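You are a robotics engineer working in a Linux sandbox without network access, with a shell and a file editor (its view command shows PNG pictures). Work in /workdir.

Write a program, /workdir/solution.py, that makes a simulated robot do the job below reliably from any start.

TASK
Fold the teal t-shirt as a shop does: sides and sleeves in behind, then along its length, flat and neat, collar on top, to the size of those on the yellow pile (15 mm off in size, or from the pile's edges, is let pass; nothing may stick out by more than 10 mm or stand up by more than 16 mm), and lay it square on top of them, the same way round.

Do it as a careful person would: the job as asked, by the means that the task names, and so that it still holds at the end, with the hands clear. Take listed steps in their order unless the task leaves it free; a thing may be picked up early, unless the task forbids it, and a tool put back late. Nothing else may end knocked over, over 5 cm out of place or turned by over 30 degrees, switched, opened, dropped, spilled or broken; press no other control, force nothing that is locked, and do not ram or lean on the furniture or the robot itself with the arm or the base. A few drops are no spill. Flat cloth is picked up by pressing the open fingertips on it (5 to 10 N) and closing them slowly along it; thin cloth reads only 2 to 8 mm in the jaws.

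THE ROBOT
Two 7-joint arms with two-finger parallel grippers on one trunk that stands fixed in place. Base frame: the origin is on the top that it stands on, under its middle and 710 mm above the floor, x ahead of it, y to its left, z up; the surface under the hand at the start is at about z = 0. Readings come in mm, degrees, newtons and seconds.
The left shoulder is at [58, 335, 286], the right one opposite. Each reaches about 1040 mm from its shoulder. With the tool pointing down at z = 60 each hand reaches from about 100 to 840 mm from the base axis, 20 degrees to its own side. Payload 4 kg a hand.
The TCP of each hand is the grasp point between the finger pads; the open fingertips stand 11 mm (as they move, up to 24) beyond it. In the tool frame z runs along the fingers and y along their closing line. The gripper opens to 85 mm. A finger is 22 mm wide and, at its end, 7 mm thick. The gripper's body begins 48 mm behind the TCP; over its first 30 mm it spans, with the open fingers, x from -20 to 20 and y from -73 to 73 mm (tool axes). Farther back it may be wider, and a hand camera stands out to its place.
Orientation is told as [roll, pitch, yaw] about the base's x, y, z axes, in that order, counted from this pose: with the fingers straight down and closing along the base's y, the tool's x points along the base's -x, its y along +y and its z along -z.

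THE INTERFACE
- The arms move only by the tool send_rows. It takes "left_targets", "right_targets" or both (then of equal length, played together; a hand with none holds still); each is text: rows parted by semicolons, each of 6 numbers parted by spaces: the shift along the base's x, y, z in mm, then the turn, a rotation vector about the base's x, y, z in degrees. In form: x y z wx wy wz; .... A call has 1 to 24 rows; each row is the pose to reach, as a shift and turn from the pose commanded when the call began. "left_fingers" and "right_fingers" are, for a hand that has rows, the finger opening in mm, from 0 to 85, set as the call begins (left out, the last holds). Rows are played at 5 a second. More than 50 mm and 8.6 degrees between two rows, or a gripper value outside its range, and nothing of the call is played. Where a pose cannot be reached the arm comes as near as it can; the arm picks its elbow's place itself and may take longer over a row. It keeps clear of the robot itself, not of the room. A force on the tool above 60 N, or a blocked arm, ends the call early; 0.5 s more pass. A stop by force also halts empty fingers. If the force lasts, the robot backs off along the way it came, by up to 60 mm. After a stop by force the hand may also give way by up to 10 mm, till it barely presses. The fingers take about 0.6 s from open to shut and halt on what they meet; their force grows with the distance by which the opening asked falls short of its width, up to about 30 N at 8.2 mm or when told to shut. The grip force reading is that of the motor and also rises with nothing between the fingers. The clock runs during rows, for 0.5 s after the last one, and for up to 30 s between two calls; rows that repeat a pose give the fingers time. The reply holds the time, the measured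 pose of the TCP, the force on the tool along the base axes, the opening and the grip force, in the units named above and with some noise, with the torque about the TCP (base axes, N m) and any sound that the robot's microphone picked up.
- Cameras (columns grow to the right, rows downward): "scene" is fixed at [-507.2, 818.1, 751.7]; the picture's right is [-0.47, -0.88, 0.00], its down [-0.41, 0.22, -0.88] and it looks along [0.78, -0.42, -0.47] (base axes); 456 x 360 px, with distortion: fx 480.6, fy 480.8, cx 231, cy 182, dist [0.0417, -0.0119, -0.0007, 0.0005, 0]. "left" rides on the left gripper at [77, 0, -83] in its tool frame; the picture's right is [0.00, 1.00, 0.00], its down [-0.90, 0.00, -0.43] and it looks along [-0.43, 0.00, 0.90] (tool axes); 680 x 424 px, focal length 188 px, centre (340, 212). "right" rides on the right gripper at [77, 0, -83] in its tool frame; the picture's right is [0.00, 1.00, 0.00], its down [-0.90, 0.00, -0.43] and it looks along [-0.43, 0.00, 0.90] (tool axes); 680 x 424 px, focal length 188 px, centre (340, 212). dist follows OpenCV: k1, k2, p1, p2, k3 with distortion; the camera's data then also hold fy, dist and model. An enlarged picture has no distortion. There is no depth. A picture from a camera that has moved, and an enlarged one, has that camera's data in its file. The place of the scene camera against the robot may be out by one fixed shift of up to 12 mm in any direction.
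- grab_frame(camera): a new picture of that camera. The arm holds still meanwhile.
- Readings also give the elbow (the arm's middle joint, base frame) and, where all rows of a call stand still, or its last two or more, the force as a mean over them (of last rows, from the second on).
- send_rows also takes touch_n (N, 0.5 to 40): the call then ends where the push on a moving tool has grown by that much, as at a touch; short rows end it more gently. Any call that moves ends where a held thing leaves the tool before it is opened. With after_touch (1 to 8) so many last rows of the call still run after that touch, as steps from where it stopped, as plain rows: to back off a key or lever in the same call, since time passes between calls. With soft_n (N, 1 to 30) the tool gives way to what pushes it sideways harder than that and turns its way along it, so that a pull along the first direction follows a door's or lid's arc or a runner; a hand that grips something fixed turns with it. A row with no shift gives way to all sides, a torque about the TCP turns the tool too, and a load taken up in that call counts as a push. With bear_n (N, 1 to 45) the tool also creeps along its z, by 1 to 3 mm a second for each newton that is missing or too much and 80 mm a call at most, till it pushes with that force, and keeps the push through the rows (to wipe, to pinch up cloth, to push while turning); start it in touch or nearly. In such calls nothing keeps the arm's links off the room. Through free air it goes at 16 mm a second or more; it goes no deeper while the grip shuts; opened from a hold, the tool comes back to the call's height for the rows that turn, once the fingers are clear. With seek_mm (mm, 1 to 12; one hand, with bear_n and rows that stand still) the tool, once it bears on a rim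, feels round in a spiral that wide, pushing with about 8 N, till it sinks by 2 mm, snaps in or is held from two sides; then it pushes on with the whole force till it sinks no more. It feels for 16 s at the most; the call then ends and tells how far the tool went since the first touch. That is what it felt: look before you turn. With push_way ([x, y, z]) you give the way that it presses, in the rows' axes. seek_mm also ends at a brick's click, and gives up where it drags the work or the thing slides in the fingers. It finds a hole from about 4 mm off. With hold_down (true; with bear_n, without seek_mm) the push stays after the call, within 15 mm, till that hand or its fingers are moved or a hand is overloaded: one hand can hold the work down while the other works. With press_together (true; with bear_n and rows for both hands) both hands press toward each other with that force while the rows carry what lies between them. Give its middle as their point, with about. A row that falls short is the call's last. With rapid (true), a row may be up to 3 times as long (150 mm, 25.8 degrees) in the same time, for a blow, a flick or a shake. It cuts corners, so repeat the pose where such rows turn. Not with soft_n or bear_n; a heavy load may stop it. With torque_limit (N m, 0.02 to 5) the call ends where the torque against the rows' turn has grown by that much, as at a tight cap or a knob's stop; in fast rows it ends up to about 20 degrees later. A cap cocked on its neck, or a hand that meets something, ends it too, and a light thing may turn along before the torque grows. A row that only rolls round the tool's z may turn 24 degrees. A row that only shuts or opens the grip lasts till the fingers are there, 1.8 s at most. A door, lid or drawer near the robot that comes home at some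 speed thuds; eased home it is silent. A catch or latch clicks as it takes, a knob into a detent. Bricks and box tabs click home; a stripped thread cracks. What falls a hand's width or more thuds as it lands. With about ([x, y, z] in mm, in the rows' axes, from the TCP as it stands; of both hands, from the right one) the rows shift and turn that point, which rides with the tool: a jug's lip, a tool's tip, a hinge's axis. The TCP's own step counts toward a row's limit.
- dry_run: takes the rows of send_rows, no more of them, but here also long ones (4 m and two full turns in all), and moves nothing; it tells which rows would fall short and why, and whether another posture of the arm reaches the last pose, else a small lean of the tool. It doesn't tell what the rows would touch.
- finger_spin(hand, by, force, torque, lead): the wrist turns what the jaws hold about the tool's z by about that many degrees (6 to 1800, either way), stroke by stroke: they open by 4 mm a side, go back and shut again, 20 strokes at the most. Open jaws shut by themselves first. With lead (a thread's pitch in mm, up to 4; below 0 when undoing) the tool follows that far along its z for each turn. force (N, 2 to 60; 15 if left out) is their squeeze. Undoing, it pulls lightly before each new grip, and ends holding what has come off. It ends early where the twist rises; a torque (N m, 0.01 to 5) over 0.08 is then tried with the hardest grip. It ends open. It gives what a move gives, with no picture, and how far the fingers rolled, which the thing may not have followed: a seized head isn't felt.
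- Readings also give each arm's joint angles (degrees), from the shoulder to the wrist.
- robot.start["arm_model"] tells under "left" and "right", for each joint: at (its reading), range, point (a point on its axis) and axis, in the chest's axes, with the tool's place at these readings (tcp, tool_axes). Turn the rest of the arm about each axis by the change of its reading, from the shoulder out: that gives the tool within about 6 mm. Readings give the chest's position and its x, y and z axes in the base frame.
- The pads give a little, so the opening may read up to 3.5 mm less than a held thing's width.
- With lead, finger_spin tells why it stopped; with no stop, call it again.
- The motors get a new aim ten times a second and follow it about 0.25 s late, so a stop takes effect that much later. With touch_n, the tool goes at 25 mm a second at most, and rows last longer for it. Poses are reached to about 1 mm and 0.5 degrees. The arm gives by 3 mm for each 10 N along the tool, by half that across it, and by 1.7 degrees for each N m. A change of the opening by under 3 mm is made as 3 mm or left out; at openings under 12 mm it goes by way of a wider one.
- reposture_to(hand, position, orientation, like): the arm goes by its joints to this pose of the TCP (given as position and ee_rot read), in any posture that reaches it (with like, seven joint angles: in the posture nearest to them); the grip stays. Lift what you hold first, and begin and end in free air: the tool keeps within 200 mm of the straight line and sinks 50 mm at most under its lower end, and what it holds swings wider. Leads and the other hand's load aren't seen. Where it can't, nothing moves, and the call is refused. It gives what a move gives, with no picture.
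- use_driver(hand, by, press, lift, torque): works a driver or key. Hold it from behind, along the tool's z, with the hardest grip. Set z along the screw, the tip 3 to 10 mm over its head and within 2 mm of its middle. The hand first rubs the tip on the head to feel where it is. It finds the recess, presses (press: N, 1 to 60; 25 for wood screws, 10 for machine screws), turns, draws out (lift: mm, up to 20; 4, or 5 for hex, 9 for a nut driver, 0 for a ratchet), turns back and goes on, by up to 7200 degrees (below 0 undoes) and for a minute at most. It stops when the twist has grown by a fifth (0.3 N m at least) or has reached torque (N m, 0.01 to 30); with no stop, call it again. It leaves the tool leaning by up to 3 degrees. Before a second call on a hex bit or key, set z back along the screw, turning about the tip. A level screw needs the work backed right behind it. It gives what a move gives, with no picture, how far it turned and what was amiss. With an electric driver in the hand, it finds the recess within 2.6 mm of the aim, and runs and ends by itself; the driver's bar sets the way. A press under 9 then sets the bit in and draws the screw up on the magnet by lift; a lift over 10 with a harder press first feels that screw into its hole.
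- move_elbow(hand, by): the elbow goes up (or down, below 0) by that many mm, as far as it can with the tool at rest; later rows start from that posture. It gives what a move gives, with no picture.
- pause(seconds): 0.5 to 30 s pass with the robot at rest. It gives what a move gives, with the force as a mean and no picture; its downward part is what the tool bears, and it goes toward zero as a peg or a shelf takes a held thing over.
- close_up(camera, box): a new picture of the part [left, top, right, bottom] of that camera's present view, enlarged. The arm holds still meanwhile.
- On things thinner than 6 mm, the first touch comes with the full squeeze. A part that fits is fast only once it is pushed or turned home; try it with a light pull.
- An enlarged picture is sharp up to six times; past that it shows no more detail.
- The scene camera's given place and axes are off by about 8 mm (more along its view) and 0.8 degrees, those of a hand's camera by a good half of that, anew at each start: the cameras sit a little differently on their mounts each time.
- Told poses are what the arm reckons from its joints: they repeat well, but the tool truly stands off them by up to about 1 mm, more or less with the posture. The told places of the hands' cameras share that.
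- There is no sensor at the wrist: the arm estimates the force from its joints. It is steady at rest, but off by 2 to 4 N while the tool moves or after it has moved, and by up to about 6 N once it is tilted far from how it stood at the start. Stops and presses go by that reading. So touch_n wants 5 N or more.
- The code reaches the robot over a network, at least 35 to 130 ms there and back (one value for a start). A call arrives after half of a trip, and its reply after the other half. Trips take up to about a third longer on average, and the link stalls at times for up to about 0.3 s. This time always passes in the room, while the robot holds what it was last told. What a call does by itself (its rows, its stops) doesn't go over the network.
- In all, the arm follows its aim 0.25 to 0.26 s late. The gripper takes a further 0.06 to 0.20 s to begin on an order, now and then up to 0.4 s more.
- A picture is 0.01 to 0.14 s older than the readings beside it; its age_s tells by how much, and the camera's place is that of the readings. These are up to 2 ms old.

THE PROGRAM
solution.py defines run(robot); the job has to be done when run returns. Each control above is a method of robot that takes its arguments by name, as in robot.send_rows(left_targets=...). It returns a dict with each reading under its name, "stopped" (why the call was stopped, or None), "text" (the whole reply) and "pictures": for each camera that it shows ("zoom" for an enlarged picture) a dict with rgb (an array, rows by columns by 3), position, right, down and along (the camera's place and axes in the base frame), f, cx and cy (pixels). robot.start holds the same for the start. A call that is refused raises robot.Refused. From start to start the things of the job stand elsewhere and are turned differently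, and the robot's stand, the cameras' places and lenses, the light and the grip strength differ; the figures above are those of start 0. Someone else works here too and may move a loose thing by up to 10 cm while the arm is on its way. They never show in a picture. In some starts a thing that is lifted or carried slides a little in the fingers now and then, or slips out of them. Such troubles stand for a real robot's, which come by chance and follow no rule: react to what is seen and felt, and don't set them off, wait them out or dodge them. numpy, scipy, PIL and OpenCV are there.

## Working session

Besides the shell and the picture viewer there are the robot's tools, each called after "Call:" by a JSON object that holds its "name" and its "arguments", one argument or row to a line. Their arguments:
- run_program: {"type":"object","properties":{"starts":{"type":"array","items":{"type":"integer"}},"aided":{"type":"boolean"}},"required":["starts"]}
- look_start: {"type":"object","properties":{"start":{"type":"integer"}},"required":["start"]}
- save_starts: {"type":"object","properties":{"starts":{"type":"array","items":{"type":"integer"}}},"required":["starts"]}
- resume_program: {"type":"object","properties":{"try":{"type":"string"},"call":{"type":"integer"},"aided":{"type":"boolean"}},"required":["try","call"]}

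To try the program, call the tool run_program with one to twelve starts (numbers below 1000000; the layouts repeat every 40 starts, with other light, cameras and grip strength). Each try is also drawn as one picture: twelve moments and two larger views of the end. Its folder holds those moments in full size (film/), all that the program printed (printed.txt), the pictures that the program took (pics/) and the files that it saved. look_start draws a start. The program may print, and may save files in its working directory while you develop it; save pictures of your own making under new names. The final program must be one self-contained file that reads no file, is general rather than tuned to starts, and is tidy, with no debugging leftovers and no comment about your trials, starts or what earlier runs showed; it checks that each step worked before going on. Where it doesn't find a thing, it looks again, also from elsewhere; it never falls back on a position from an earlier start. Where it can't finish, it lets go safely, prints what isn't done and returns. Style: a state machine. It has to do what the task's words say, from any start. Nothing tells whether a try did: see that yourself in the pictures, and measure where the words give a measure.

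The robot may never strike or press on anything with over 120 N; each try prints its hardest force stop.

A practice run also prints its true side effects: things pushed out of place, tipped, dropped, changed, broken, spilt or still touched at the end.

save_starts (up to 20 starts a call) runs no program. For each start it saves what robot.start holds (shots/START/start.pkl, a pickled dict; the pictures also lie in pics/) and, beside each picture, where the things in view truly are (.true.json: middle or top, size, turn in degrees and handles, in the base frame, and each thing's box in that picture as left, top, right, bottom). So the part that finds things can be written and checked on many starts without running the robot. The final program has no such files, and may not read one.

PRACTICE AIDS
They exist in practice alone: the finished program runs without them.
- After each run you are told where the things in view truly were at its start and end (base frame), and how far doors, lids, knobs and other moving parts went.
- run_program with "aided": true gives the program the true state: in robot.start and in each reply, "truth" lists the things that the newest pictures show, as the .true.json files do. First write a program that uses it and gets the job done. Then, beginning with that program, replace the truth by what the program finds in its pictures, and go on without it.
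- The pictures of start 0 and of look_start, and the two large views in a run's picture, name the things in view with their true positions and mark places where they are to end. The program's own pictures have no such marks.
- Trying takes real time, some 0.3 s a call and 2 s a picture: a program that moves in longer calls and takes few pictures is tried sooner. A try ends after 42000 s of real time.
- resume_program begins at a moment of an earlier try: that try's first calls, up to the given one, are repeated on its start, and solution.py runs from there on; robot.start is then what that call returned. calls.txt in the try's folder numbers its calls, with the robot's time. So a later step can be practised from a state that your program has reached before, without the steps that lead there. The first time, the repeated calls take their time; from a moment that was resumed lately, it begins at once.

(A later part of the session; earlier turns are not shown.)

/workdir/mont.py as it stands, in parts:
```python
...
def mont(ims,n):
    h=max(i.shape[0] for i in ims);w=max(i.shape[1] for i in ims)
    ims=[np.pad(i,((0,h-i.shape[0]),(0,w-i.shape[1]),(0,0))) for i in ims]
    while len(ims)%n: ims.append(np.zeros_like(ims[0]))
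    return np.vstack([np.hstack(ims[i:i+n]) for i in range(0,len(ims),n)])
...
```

```bash
cd /workdir && ls && ls runs && ls runs/008_start34 runs/008_start34/pics && cat e4.py && cat pm.py mont.py
```

```text
e1.py
e2.py
e3.py
e4.py
kin.py
mock0.py
mont.py
ortho.py
ov.py
pics
pm.py
runs
shots
solution.py
start0
t.py
tmp
xlib.py
002_start1
004_start1
005_start25
005_start32
006_start25
006_start32
007_start10
008_start114
008_start154
008_start194
008_start234
008_start34
008_start74
runs/008_start34:
calls.txt
endz.pkl
film
film.png
pics
printed.txt
solution.py

runs/008_start34/pics:
000_left.json
000_left.png
000_right.json
000_right.png
000_scene.json
000_scene.png
010_left.json
010_left.png
011_right.json
011_right.png
015_left.json
015_left.png
016_right.json
016_right.png
023_left.json
023_left.png
024_right.json
024_right.png
028_left.json
028_left.png
029_right.json
029_right.png
036_left.json
036_left.png
037_right.json
037_right.png
039_left.json
039_left.png
040_right.json
040_right.png
041_scene.json
041_scene.png
043_left.json
043_left.png
044_scene.json
044_scene.png
047_left.json
047_left.png
048_right.json
048_right.png
049_scene.json
049_scene.png
055_left.json
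055_left.png
056_scene.json
056_scene.png
058_left.json
058_left.png
059_scene.json
059_scene.png
063_left.json
063_left.png
064_scene.json
064_scene.png
066_left.json
066_left.png
067_scene.json
067_scene.png
071_left.json
071_left.png
072_scene.json
072_scene.png
073_zoom.json
073_zoom.png
import os
def teal(x,cams=('left',)):
    out=None
    for c in cams:
        r=x.r.grab_frame(camera=c)
        for t in r['truth']:
            if t['name'].startswith('teal'): out=t
    print('   T',{k:out[k] for k in ('centre','corners','top_z','own_corners','neck')} if out else None)
    return out
def pinch(x,hands,mode):
    x.rows({h:[(x.cmd[h][0]-[0,0,1.5*k],x.cmd[h][1]) for k in (1,2,2)] for h in hands},bear_n=7); x.show('bear')
    for h in hands: x.cmd[h]=(x.pos(h),x.cmd[h][1])
    if mode=='fast': x.hold(hands,1,fingers={h:0 for h in hands})
    else: x.hold(hands,1,fingers={h:0 for h in hands},bear_n=7)
    x.show('shut')
    for h in hands: x.cmd[h]=(x.pos(h),x.cmd[h][1])
def run(robot):
    var=int(os.getcwd().split('start')[-1])//40
    x=X(robot)
    o,U,V,a=frame(robot)
    pile=max([t for t in robot.start['truth'] if t['name'].startswith('folded')],key=lambda t:t['centre'][2]) if any(t['name'].startswith('folded') for t in robot.start['truth']) else {'centre':[197,-102,30],'yaw':-12}
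    P=lambda u,v,z:o+u*U+v*V+z*Z
    us={'left':22,'right':345}
    R={'left':rot(a+180),'right':rot(a-180)}
    for h in ('right','left'): repost(x,h,P(us[h],60 if h=='left' else -100,200),R[h])
    #      v1  drag2 mode  opL  dragL carry
    cfg=[(88,  0,'slow',30, 20,'crease'),
         (65, 50,'slow',40, 50,'crease'),
         (78, 25,'fast',30, 50,'collar'),
         (78, 25,'slow',40, 20,'crease'),
         (65, 50,'fast',36, 80,'collar'),
         (88, 10,'slow',36, 50,'collar')][var%6]
    v1,d2,mode,opL,dL,carry=cfg;print(cfg)
    t=None
    for s in (-1,1):
        vp=v1 if s==-1 else 88
        drag=50 if s==-1 else d2
        if s==1:
            c=np.array(t['own_corners']);c[:,2]=0
            d=c[3]-c[0];ang=np.arctan2(d[1],d[0])-np.arctan2(80,302)
            U=np.array([np.cos(ang),np.sin(ang),0]);V=np.cross(Z,U);o=c[0]-150.5*V
        G=lambda v,z:{h:(P(us[h],s*v,z),R[h]) for h in H}
        x.way([G(vp,70),G(vp,29)],step=45,fingers={h:30 for h in H})
        pinch(x,H,mode)
        e=vp-13+drag; L=230-vp-15
        if drag>=25: pts=[(vp-20,45),(vp-15-140,24+L+15),(e-50-(L-45)-25-min(drag,50)+25,24+L-5),(e-45-min(drag,50),24+45),(e-10,31),(e,29)]
        else: pts=[(vp-20,45),(vp-15-140,24+L+15),(e-L-5,24+L-5),(e-55,24+45),(e-10,31),(e,29)]
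        x.way([G(*p) for p in pts],step=28 if var<3 else 22); x.show('down'); teal(x,('left','right'))
        x.hold(H,1,fingers={h:24 for h in H})
        x.way([G(e,60),G(e-70,200)],step=45); x.show('off')
        t=teal(x,('left','right'))
    c=np.array(t['corners']);c[:,2]=0;n=np.array(t['neck'])*[1,1,0]
    c=c[np.argsort((c-n)@U)];hm=(c[0]+c[1])/2;top=(c[2]+c[3])/2
    U=n-hm;U/=np.linalg.norm(U);V=np.cross(Z,U);o=hm;a=np.degrees(np.arctan2(U[1],U[0]))
    print('strip',o,a)
    vs={'left':76,'right':-76};R={'left':rot(a+270),'right':rot(a+90)}
    tl=4
    G=lambda u,z,k=0:{h:(P(u,vs[h]+np.sign(vs[h])*k,z),tilt(np.sign(vs[h])*V,tl)*R[h]) for h in H}
    x.go({'left':(P(60,110,180),None),'right':(P(330,-110,180),None)},step=45)
    x.way([G(188,130,30),G(188,70),G(188,33)],step=45,fingers={h:opL for h in H}); x.show('above')
    pinch(x,H,mode); teal(x,('left','right'))
    e=188+opL/2-dL
    x.way([G(200,50),G(390,24+200)],step=28); x.show('up'); teal(x,('left','right','scene'))
    x.way([G(385,24+175),G(e+60+min(dL,50),24+60),G(e+10,36),G(e,33)],step=28); x.show('down'); teal(x,('left','scene'))
    x.hold(H,1,fingers={h:30 for h in H})
    x.way([G(e,65),G(e+60,180,20)],step=45); x.show('off')
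    t=teal(x,('left','right','scene'))
    A='left'
    if A=='left': x.go({'right':([480,-280,250],R['right'])},step=45)
    else: x.way([{'left':([420,400,280],rot(a+250))},{'left':([150,680,280],rot(a+250))}],step=45)
    n=np.array(t['neck'])*[1,1,0];c=np.array(t['corners'])
    uc=np.sort((c-o)@U)[:2].mean();vc=((c-o)@V).mean();un=(n-o)@U
    print('packet',uc,un,vc)
    b=np.radians(pile['yaw']+90);PU=np.array([np.cos(b),np.sin(b),0]);pc=np.array(pile['centre'])*[1,1,0];pa=pile['yaw']+90
    L=lambda p,r:{A:(p,r)}
    D=PU;r0=rot(a+(270 if carry=='crease' else 90));r1=tilt(D,15)*rot(pa+90)
    if carry!='crease': x.go(L(x.pos(A),rot(a+180)))
    if carry=='crease':
        p=P(uc+10,vc,0);r0=tilt(-U,6)*r0
        x.way([L(p+70*Z,r0),L(p+31*Z,r0)],step=45,fingers={A:40});pinch(x,[A],mode);inw=U;end=pc+D*85
    elif carry=='collar':
        p=P(un-12,(n-o)@V,0);r0=tilt(U,6)*r0
        x.way([L(p+70*Z,r0),L(p+31*Z,r0)],step=45,fingers={A:50});pinch(x,[A],mode);inw=-U;D=PU;end=pc+D*65
    else:
        r0=tilt(-U,45)*r0;r1=tilt(D,45)*r1;p=P(uc-20,vc,0)
        x.way([L(p+90*Z,r0),L(p+42*Z,r0)],step=45,fingers={A:44})
        x.rows({A:[(p+38*Z,r0)]*3},bear_n=4);x.show('bear');x.sync(A);teal(x)
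        x.go(L(x.pos(A)+40*U,r0),step=12);x.show('in');teal(x)
        x.hold([A],1,fingers={A:0});x.show('shut');inw=U;end=pc+D*95
    teal(x,(A,'scene'))
    p=x.pos(A)*[1,1,0]
    x.way([L(p+inw*15+60*Z,r0),L(p+inw*130+250*Z,r0)],step=28);x.show('up');teal(x,(A,'scene'))
    x.way([L((x.pos(A)+end+270*Z)/2,rot(a+(180 if carry=='crease' else 90))),L(end-D*215+(41+24+205)*Z,r1)],step=28);x.show('over');teal(x,(A,'scene'))
    x.way([L(end-D*205+(41+24+170)*Z,r1),L(end-D*85+(41+24+55)*Z,r1),L(end-D*10+(41+36)*Z,r1),L(end+(41+31)*Z,r1)],step=25);x.show('down');teal(x,(A,'scene'))
    x.hold([A],1,fingers={A:36})
    if carry=='scoop': x.way([L(end+D*45+(41+40)*Z,r1),L(end+D*45+140*Z,r1)],step=30)
    else: x.way([L(end+110*Z,r1)],step=30)
    x.way([L(pc+[40,0,230],rot(pa+90))],step=45);x.show('end');teal(x,(A,'scene'))
    x.pic(A,'endz',[190,30,490,260])
import cv2,glob,sys,os
from mont import mont
d=sys.argv[1]; pat=sys.argv[2].split(','); n=int(sys.argv[3]) if len(sys.argv)>3 else 3; sc=float(sys.argv[4]) if len(sys.argv)>4 else 1
fs=[f for f in sorted(glob.glob(d+'/pics/*.png')) if any(p in os.path.basename(f) for p in pat)]
ims=[]
for f in fs:
    im=cv2.imread(f); im=cv2.resize(im,None,fx=sc,fy=sc,interpolation=cv2.INTER_AREA); cv2.putText(im,os.path.basename(f),(5,15),0,.5,(0,0,255),1); ims.append(im)
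cv2.imwrite('tmp/m.png',mont(ims,n))
import pickle,numpy as np,cv2,sys
def mont(ims,n):
    h=max(i.shape[0] for i in ims);w=max(i.shape[1] for i in ims)
    ims=[np.pad(i,((0,h-i.shape[0]),(0,w-i.shape[1]),(0,0))) for i in ims]
    while len(ims)%n: ims.append(np.zeros_like(ims[0]))
    return np.vstack([np.hstack(ims[i:i+n]) for i in range(0,len(ims),n)])
if __name__=='__main__':
    rows=[]
    for s in [1,12,18,20,25,36]:
        st=pickle.load(open(f'shots/{s}/start.pkl','rb'))
        r=[]
        for c in ['scene','right','left']:
            im=st['pictures'][c]['rgb'][:,:,::-1].copy()
            im=cv2.resize(im,None,fx=300/im.shape[0],fy=300/im.shape[0],interpolation=cv2.INTER_AREA)
            cv2.putText(im,f'{s} {c}',(5,15),0,0.5,(0,0,255),1)
            r.append(im)
        rows.append(np.hstack(r))
    cv2.imwrite('tmp/m.png',mont(rows,1))
```

```bash
cd /workdir && cat xlib.py kin.py ortho.py
```

```text
import time, pickle
import numpy as np, cv2
from scipy.spatial.transform import Rotation as Rot
H=('left','right')
def rot(yaw=0,pitch=0,roll=0): return Rot.from_euler('xyz',[roll,pitch,yaw],degrees=True)
class X:
    def __init__(s,robot):
        s.r=robot; s.last=robot.start; s.n=0; s.t0=time.time()
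        s.cmd={}
        for h in H: s.sync(h)
    def pos(s,h): return np.array(s.last[h+'_position'],float)
    def ori(s,h): return Rot.from_euler('xyz',s.last[h+'_ee_rot'],degrees=True)
    def sync(s,h): s.cmd[h]=(s.pos(h),s.ori(h))
    def show(s,tag=''):
        l=s.last
        print(tag,'t=%.1f'%l['time'],'real %.0f'%(time.time()-s.t0),'stop',l.get('stopped'))
        for h in H: print('    ',h,l[h+'_position'],l[h+'_ee_rot'],'F',l[h+'_ft_force'],'op',l[h+'_opening'],l[h+'_grasp_force'],'J',l[h+'_joint angles'])
    def rows(s,paths,fingers=None,**kw):
        n=max(len(p) for p in paths.values())
        paths={h:list(p)+[p[-1]]*(n-len(p)) for h,p in paths.items()}
        for i in range(0,n,24):
            a={}
            for h,p in paths.items():
                p0,r0=s.cmd[h]
                a[h+'_targets']='; '.join(' '.join('%.2f'%v for v in np.r_[q-p0,(r*r0.inv()).as_rotvec(degrees=True)]) for q,r in p[i:i+24])
                if fingers and h in fingers: a[h+'_fingers']=float(fingers[h])
            s.last=s.r.send_rows(**a,**kw)
            for h,p in paths.items(): s.cmd[h]=p[i:i+24][-1]
            if s.last['stopped']:
                print('STOP',s.last['stopped'])
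                for h in paths: s.sync(h)
                break
        return s.last
    def line(s,goals,step=40,turn=8,n=None,start=None):
        start=start or s.cmd
        goals={h:(np.array(g[0],float),g[1] if g[1] is not None else start[h][1]) for h,g in goals.items()}
        if n is None:
            n=1
            for h,(p,r) in goals.items():
                n=max(n,int(np.ceil(np.linalg.norm(p-start[h][0])/step)),int(np.ceil(np.degrees((r*start[h][1].inv()).magnitude())/turn)))
        out={}
        for h,(p,r) in goals.items():
            p0,r0=start[h]; w=(r*r0.inv()).as_rotvec()
            out[h]=[(p0+(p-p0)*k/n,Rot.from_rotvec(w*k/n)*r0) for k in range(1,n+1)]
        return out
    def go(s,goals,step=40,fingers=None,n=None,**kw):
        return s.rows(s.line(goals,step,n=n),fingers,**kw)
    def way(s,pts,step=30,fingers=None,**kw):
        st=dict(s.cmd);out={h:[] for h in pts[0]}
        for g in pts:
            l=s.line(g,step,start=st)
            for h in l: out[h]+=l[h]; st[h]=l[h][-1]
        return s.rows(out,fingers,**kw)
    def hold(s,hands,n,fingers=None,**kw):
        return s.rows({h:[s.cmd[h]]*n for h in hands},fingers,**kw)
    def pic(s,cam,name=None,box=None):
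        r=s.r.grab_frame(camera=cam) if box is None else s.r.close_up(camera=cam,box=box)
        p=list(r['pictures'].values())[0]
        if name:
            pickle.dump(p,open(name+'.pkl','wb'))
        if 'truth' in r:
            for t in r['truth'] if isinstance(r['truth'],list) else [r['truth']]:
                if 'teal' in str(t.get('name','teal')): print('   truth',t)
        return p
def tilt(d,deg):
    "tool body leans toward horizontal direction d"
    ax=np.cross([0,0,1.],d); return Rot.from_rotvec(np.radians(deg)*ax/np.linalg.norm(ax))
def frame(robot):
    t=[t for t in robot.start['truth'] if t['name'].startswith('teal')][0]
    c=np.array(t['own_corners']);o=(c[0]+c[1])/2;o[2]=0
    U=np.array(t['neck'])-o;U[2]=0;U/=np.linalg.norm(U);V=np.cross([0,0,1],U)
    return o,U,V,np.degrees(np.arctan2(U[1],U[0]))
Z=np.array([0,0,1.])
R0=np.diag([-1.,1.,-1.])
class Arm:
    def __init__(s,start,h):
        m=start['arm_model'][h]
        c=np.array(start['chest position'],float);A=np.array(start['chest axes'],float).T
        s.at=np.array(m['at']);s.lim=np.array(m['range'])
        s.pt=np.array(m['point'])@A.T+c;s.ax=np.array(m['axis'])@A.T
        s.ax/=np.linalg.norm(s.ax,axis=1)[:,None]
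        s.tcp=A@np.array(m['tcp'])+c;s.R=A@np.array(m['tool_axes']).T
    def fk(s,q):
        R=np.eye(3);t=np.zeros(3);P=[];A=[]
        M=Rot.from_rotvec(s.ax*np.radians(q-s.at)[:,None]).as_matrix()
        for i in range(7):
            P.append(R@s.pt[i]+t);A.append(R@s.ax[i])
            t=t+R@(s.pt[i]-M[i]@s.pt[i]);R=R@M[i]
        return R@s.tcp+t,R@s.R,np.array(P),np.array(A)
    def ik(s,p,r,q,w3=1.0,n=30):
        q=np.array(q,float);T=r.as_matrix()@R0
        for _ in range(n):
            t,R,P,A=s.fk(q)
            e=np.r_[(p-t)/300,Rot.from_matrix(T@R.T).as_rotvec(),-np.radians(q[2])*w3]
            J=np.vstack([np.cross(A,t-P).T/300,A.T,np.eye(7)[2]*w3])
            d=np.linalg.solve(J.T@J+1e-4*np.eye(7),J.T@e)
            d*=min(1,.4/np.abs(d).max());q+=np.degrees(d)
            if np.abs(d).max()<1e-3:break
        return q,np.linalg.norm(e[:6])*300
    def up(s,p,r,j7=None):
        w=p-309.5*(r.as_matrix()@R0)[:,2]-s.pt[0]
        az=np.degrees(np.arctan2(w[1],w[0]))*s.ax[0][2]
        q,e=s.ik(p,r,[az,35,0,80,0,65,0]);q[6]=(q[6]+180)%360-180
        return q,e
def repost(x,h,p,r):
    a=Arm(x.r.start,h);q,e=a.up(np.array(p,float),r)
    x.last=x.r.reposture_to(hand=h,position=[float(v) for v in p],orientation=[float(v) for v in r.as_euler('xyz',degrees=True)],like=[float(v) for v in q])
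    print('repost',h,q.round(0),x.last['stopped'])
    x.cmd[h]=(np.array(p,float),r)
def dry(x,pts):
    a={}
    for h in pts[0]:
        p0,r0=x.cmd[h]
        a[h+'_targets']='; '.join(' '.join('%.2f'%v for v in np.r_[np.array(g[h][0])-p0,(g[h][1]*r0.inv()).as_rotvec(degrees=True)]) for g in pts)
    t=time.time();r=x.r.dry_run(**a);print('DRY %.1fs'%(time.time()-t),{k:v for k,v in r.items()});return r
def follow(a,q,p,r,n=2):
    q=np.array(q,float);T=r.as_matrix()@R0
    for k in range(n):
        t,R,P,A=a.fk(q)
        e=np.r_[(p-t)/1000,Rot.from_matrix(T@R.T).as_rotvec()]
        J=np.vstack([np.cross(A,t-P).T/1000,A.T])
        q+=np.degrees(J.T@np.linalg.solve(J@J.T+1e-5*np.eye(6),e))
    return q
def balls(a,q):
    t,R,P,A=a.fk(q);B=[]
    def seg(p,q_,r,n): B.extend(np.r_[p+(q_-p)*k,r] for k in np.linspace(0,1,n))
    seg(P[0]*[1,1,0],P[1],48,8);seg(P[1],P[3],52,12);seg(P[3],P[5],48,9);seg(P[5],t-85*R[:,2],42,8)
    for i in (1,3,5): seg(P[i]-25*A[i],P[i]+25*A[i],46,2)
    for l,r in (((75,0,-95),25),((60,0,-150),30),((60,30,-150),22),((60,-30,-150),22),((-40,0,-105),24),((0,40,-50),24),((0,-40,-50),24),((0,0,0),22)): B.append(np.r_[t+R@l,r])
    return np.array(B)
def gap(A,B): return (np.linalg.norm(A[:,None,:3]-B[None,:,:3],axis=2)-A[:,None,3]-B[None,:,3]).min()
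import pickle,numpy as np,cv2,sys,json
from mont import mont
def proj(p,P):
    d=P-np.asarray(p['position'])
    z=d@np.asarray(p['along']);x=d@np.asarray(p['right'])/z;y=d@np.asarray(p['down'])/z
    if p.get('dist') is not None:
        k1,k2,p1,p2,k3=p['dist'];r=x*x+y*y;g=1+k1*r+k2*r*r
        z=np.where(r>1.0,-1,z)
        x,y=x*g+2*p1*x*y+p2*(r+2*x*x),y*g+p1*(r+2*y*y)+2*p2*x*y
    return x*p['f']+p['cx'],y*p.get('fy',p['f'])+p['cy'],z
def ortho(p,x0,x1,y0,y1,res,z=0):
    xs=np.arange(x1,x0,-res);ys=np.arange(y1,y0,-res)
    X,Y=np.meshgrid(xs,ys,indexing='ij')
    u,v,w=proj(p,np.stack([X,Y,np.full_like(X,z,dtype=float)],-1))
    h,wd=p['rgb'].shape[:2]
    ok=(w>0)&(u>=0)&(u<wd-1)&(v>=0)&(v<h-1)
    im=cv2.remap(p['rgb'],u.astype('f4'),v.astype('f4'),cv2.INTER_CUBIC)
    im[~ok]=0
    return im,ok,u,v,w
if __name__=='__main__':
    ims=[]
    for s in map(int,sys.argv[1:]):
        st=pickle.load(open(f'shots/{s}/start.pkl','rb'))
        out=None
        for c in ['scene','right','left']:
            im,ok,u,v,w=ortho(st['pictures'][c],-300,900,-700,900,3.)
            if c!='scene': ok&=(v<245)
            if out is None: out=im
            else: out[ok]=im[ok]
        out=out[:,:,::-1].copy()
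        px=lambda x,y:(int((900-y)/3),int((900-x)/3))
        for x,y in [(0,0),(60,330),(60,-330)]: cv2.circle(out,px(x,y),16,(0,0,255),1)
        for c in ['scene','right','left']:
            for t in json.load(open(f'shots/{s}/pics/000_{c}.true.json'))['things']:
                cv2.circle(out,px(*t['centre'][:2]),2,(255,0,255),-1)
        cv2.putText(out,str(s),(5,20),0,0.7,(0,0,255),2)
        ims.append(out)
    cv2.imwrite('tmp/m.png',mont(ims,3))
```

```bash
cd /workdir && cat > sel.py <<'E'
import cv2,glob,sys,os
from mont import mont
# python3 sel.py ncols scale crop rundir:idx,idx ...   (idx counts pictures after the three start ones)
n=int(sys.argv[1]);sc=float(sys.argv[2]);crop=sys.argv[3]
ims=[]
for a in sys.argv[4:]:
    d,ix=a.split(':');d=glob.glob('runs/*'+d)[-1] if not os.path.isdir(d) else d
    fs=sorted(glob.glob(d+'/pics/*.png'))[3:]
    for i in ix.split(','):
        if int(i)>=len(fs): continue
        f=fs[int(i)];im=cv2.imread(f)
        if crop!='-' and im.shape[1]==680 and 'zoom' not in f:
            l,t,r,b=map(int,crop.split(','));im=im[t:b,l:r]
        im=cv2.resize(im,None,fx=sc,fy=sc,interpolation=cv2.INTER_CUBIC if sc>1 else cv2.INTER_AREA);cv2.putText(im,d.split('start')[-1]+' '+os.path.basename(f)[:-4],(5,15),0,.5,(0,0,255),1);ims.append(im)
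cv2.imwrite('tmp/m.png',mont(ims,n))
E
python3 sel.py 4 1 140,0,540,300 008_start34:2,3,6,7 008_start74:2,3,6,7 008_start114:2,3,6,7 008_start234:2,3,6,7; cp tmp/m.png tmp/m1.png
python3 sel.py 4 1 140,0,540,300 008_start34:10,13,15,16 008_start74:10,13,15,16 008_start114:10,13,15,16 008_start234:10,13,15,16; cp tmp/m.png tmp/m2.png
```

```text
(no output)
```

View /workdir/tmp/m1.png

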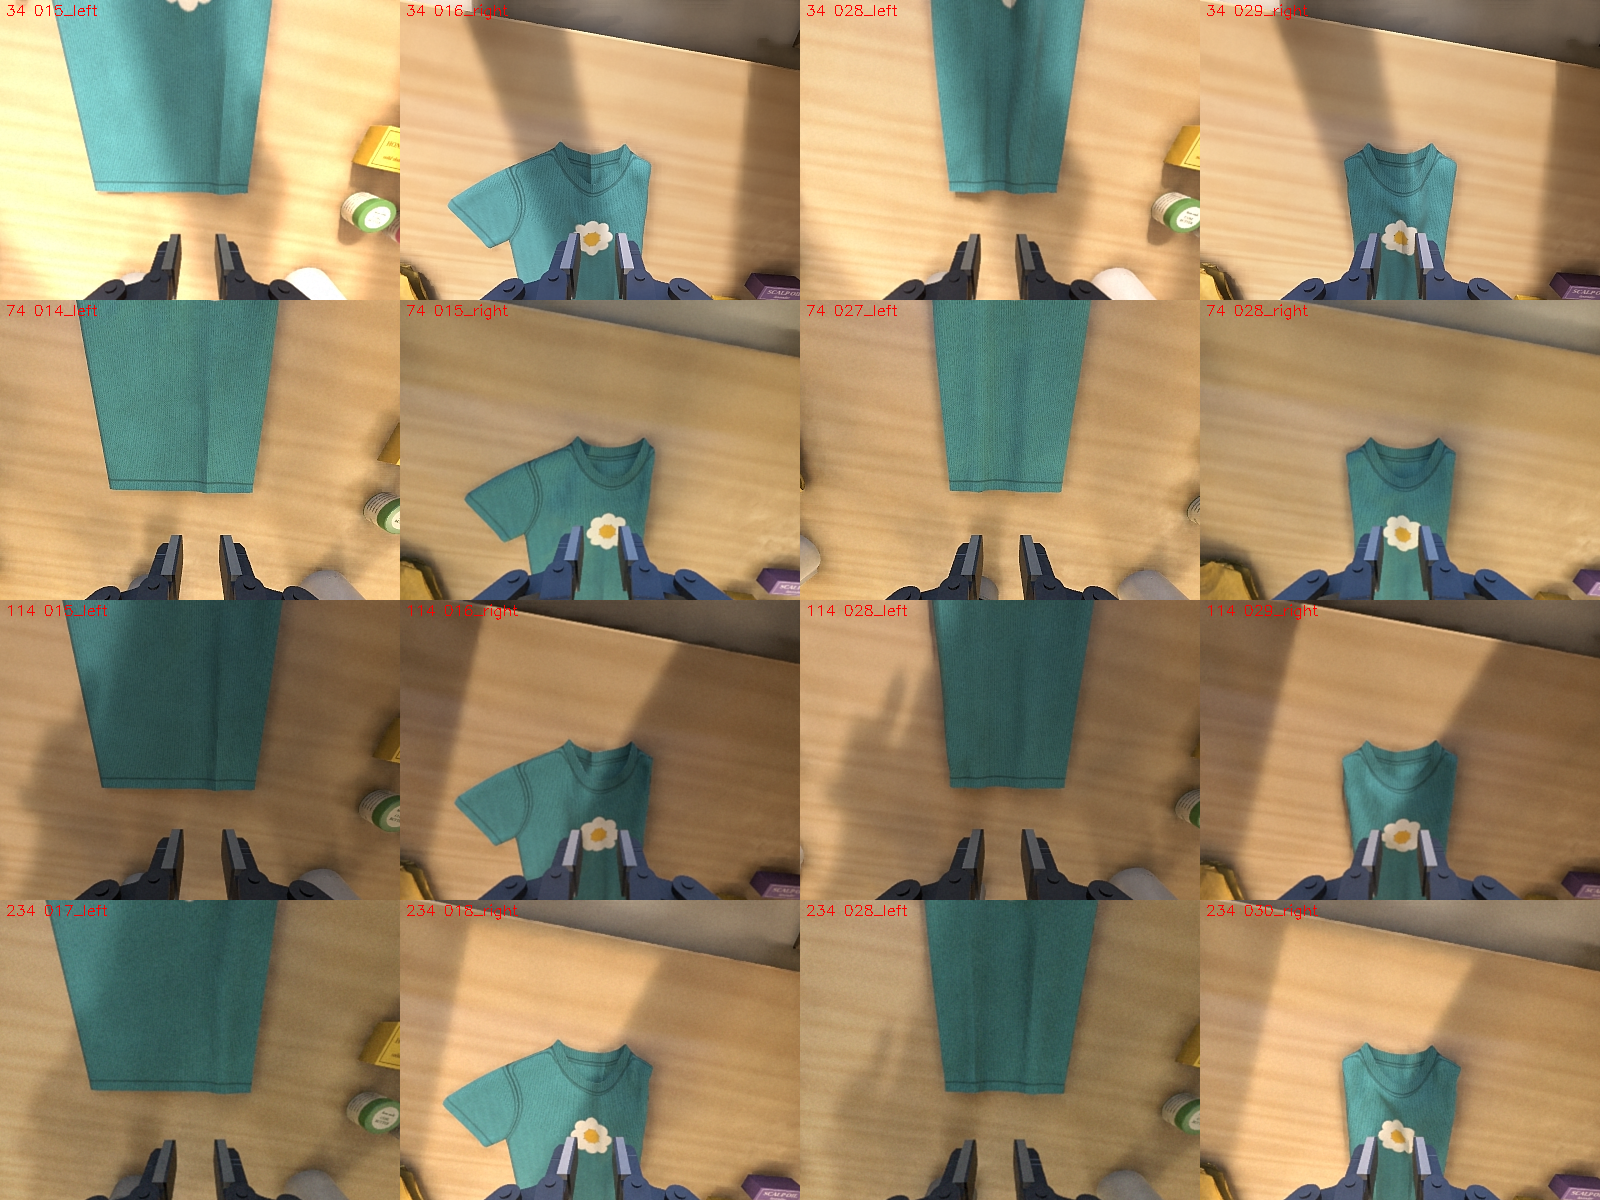

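View /workdir/tmp/m2.png

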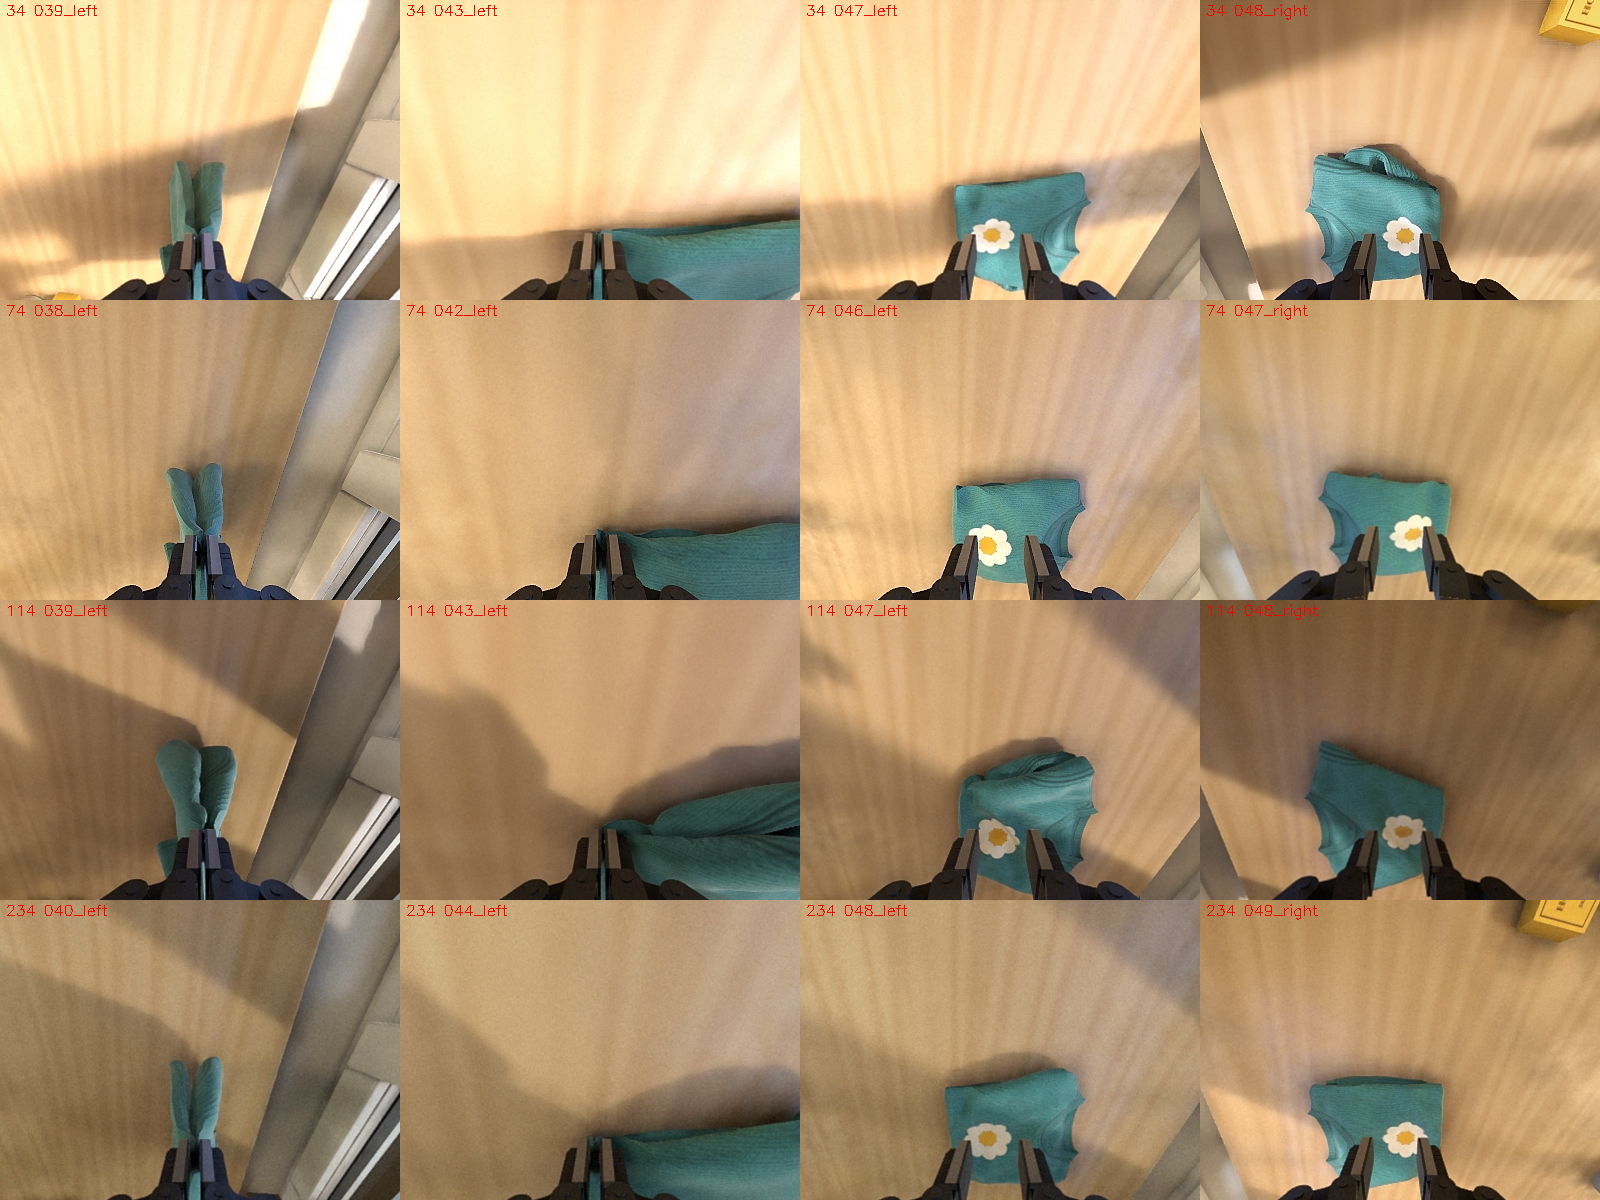

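```bash
cd /workdir && python3 sel.py 4 1 120,0,576,360 008_start34:12,17,19,21,23,25,26,28 008_start74:12,17,19,21,23,25,26,28; grep -h "^   T\|^packet\|^strip\|^shut\|^(" runs/008_start74/printed.txt | cut -c1-420
```

```text
(65, 50, 'slow', 40, 50, 'crease')
shut t=24.8 real 282 stop None
   T {'centre': [426.0, -18.0, 5.0], 'corners': [[237.0, -141.0, 1.0], [626.0, -76.0, 7.0], [507.0, 182.0, 3.0], [212.0, 73.0, 2.0]], 'top_z': 18.0, 'own_corners': [[212.0, 73.0, 2.0], [225.0, -75.0, 2.0], [504.0, 32.0, 3.0], [507.0, 182.0, 3.0]], 'neck': [607.0, -32.0, 2.0]}
   T {'centre': [426.0, -16.0, 5.0], 'corners': [[239.0, -141.0, 12.0], [626.0, -76.0, 5.0], [507.0, 182.0, 3.0], [212.0, 72.0, 2.0]], 'top_z': 20.0, 'own_corners': [[212.0, 72.0, 2.0], [227.0, -66.0, 2.0], [504.0, 32.0, 2.0], [507.0, 182.0, 3.0]], 'neck': [606.0, -29.0, 2.0]}
shut t=42.4 real 1060 stop None
   T {'centre': [427.0, -8.0, 8.0], 'corners': [[237.0, -111.0, 12.0], [608.0, -61.0, 10.0], [590.0, 85.0, 2.0], [218.0, 48.0, 8.0]], 'top_z': 25.0, 'own_corners': [[218.0, 13.0, 2.0], [228.0, -50.0, 1.0], [501.0, -52.0, 18.0], [519.0, -27.0, 9.0]], 'neck': [602.0, 12.0, 2.0]}
   T {'centre': [427.0, -10.0, 8.0], 'corners': [[238.0, -113.0, 11.0], [608.0, -62.0, 10.0], [584.0, 91.0, 6.0], [219.0, 51.0, 15.0]], 'top_z': 26.0, 'own_corners': [[220.0, 4.0, 2.0], [228.0, -50.0, 2.0], [502.0, -56.0, 16.0], [519.0, -28.0, 9.0]], 'neck': [602.0, 9.0, 2.0]}
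strip [228.5 -31.    0. ] 6.1127953142779194
shut t=63.2 real 1407 stop None
   T {'centre': [425.0, -11.0, 8.0], 'corners': [[256.0, -113.0, 13.0], [594.0, -66.0, 11.0], [568.0, 90.0, 9.0], [236.0, 55.0, 16.0]], 'top_z': 26.0, 'own_corners': [[236.0, 10.0, 2.0], [245.0, -51.0, 2.0], [488.0, -60.0, 15.0], [505.0, -32.0, 9.0]], 'neck': [588.0, 7.0, 2.0]}
   T {'centre': [613.0, 8.0, 118.0], 'corners': [[555.0, -52.0, 43.0], [655.0, -69.0, 33.0], [638.0, 98.0, 37.0], [560.0, 83.0, 23.0]], 'top_z': 215.0, 'own_corners': [[589.0, 71.0, 10.0], [603.0, -38.0, 19.0], [642.0, -48.0, 114.0], [624.0, -8.0, 82.0]], 'neck': [636.0, 13.0, 23.0]}
   T {'centre': [453.0, -8.0, 17.0], 'corners': [[391.0, -92.0, 4.0], [547.0, -91.0, 10.0], [527.0, 95.0, 15.0], [373.0, 73.0, 7.0]], 'top_z': 40.0, 'own_corners': [[527.0, 59.0, 10.0], [515.0, -57.0, 16.0], [469.0, -70.0, 31.0], [502.0, -17.0, 25.0]], 'neck': [547.0, 2.0, 2.0]}
   T {'centre': [458.0, -8.0, 18.0], 'corners': [[388.0, -93.0, 12.0], [552.0, -92.0, 5.0], [535.0, 94.0, 14.0], [376.0, 72.0, 16.0]], 'top_z': 41.0, 'own_corners': [[534.0, 58.0, 9.0], [520.0, -57.0, 13.0], [475.0, -69.0, 33.0], [508.0, -18.0, 25.0]], 'neck': [553.0, 1.0, 2.0]}
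packet 154.81019347477059 326.0625101253178 1.1563727592759285
shut t=84.0 real 1939 stop None
   T {'centre': [452.0, -8.0, 16.0], 'corners': [[375.0, -84.0, 16.0], [544.0, -88.0, 29.0], [526.0, 92.0, 22.0], [360.0, 60.0, 13.0]], 'top_z': 43.0, 'own_corners': [[529.0, 58.0, 10.0], [514.0, -57.0, 18.0], [465.0, -65.0, 36.0], [501.0, -16.0, 24.0]], 'neck': [546.0, 1.0, 2.0]}
   T {'centre': [524.0, -2.0, 154.0], 'corners': [[481.0, -55.0, 224.0], [558.0, -86.0, 83.0], [538.0, 76.0, 71.0], [463.0, 42.0, 218.0]], 'top_z': 243.0, 'own_corners': [[525.0, 30.0, 46.0], [526.0, 0.0, 69.0], [535.0, -60.0, 155.0], [551.0, -16.0, 118.0]], 'neck': [581.0, -6.0, 70.0]}
   T {'centre': [143.0, 325.0, 167.0], 'corners': [[118.0, 233.0, 102.0], [189.0, 276.0, 227.0], [179.0, 388.0, 239.0], [102.0, 380.0, 84.0]], 'top_z': 260.0, 'own_corners': [[167.0, 292.0, 53.0], [141.0, 324.0, 79.0], [127.0, 381.0, 156.0], [122.0, 334.0, 127.0]], 'neck': [104.0, 299.0, 84.0]}
   T {'centre': [278.0, 352.0, 57.0], 'corners': [[181.0, 286.0, 41.0], [347.0, 287.0, 47.0], [341.0, 437.0, 50.0], [187.0, 419.0, 74.0]], 'top_z': 87.0, 'own_corners': [[181.0, 286.0, 41.0], [186.0, 344.0, 57.0], [260.0, 412.0, 65.0], [230.0, 351.0, 66.0]], 'neck': [190.0, 333.0, 80.0]}
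   T {'centre': [276.0, 351.0, 57.0], 'corners': [[226.0, 239.0, 58.0], [347.0, 286.0, 47.0], [340.0, 438.0, 50.0], [182.0, 424.0, 55.0]], 'top_z': 80.0, 'own_corners': [[181.0, 286.0, 40.0], [185.0, 346.0, 57.0], [257.0, 417.0, 62.0], [228.0, 351.0, 65.0]], 'neck': [187.0, 331.0, 73.0]}
```

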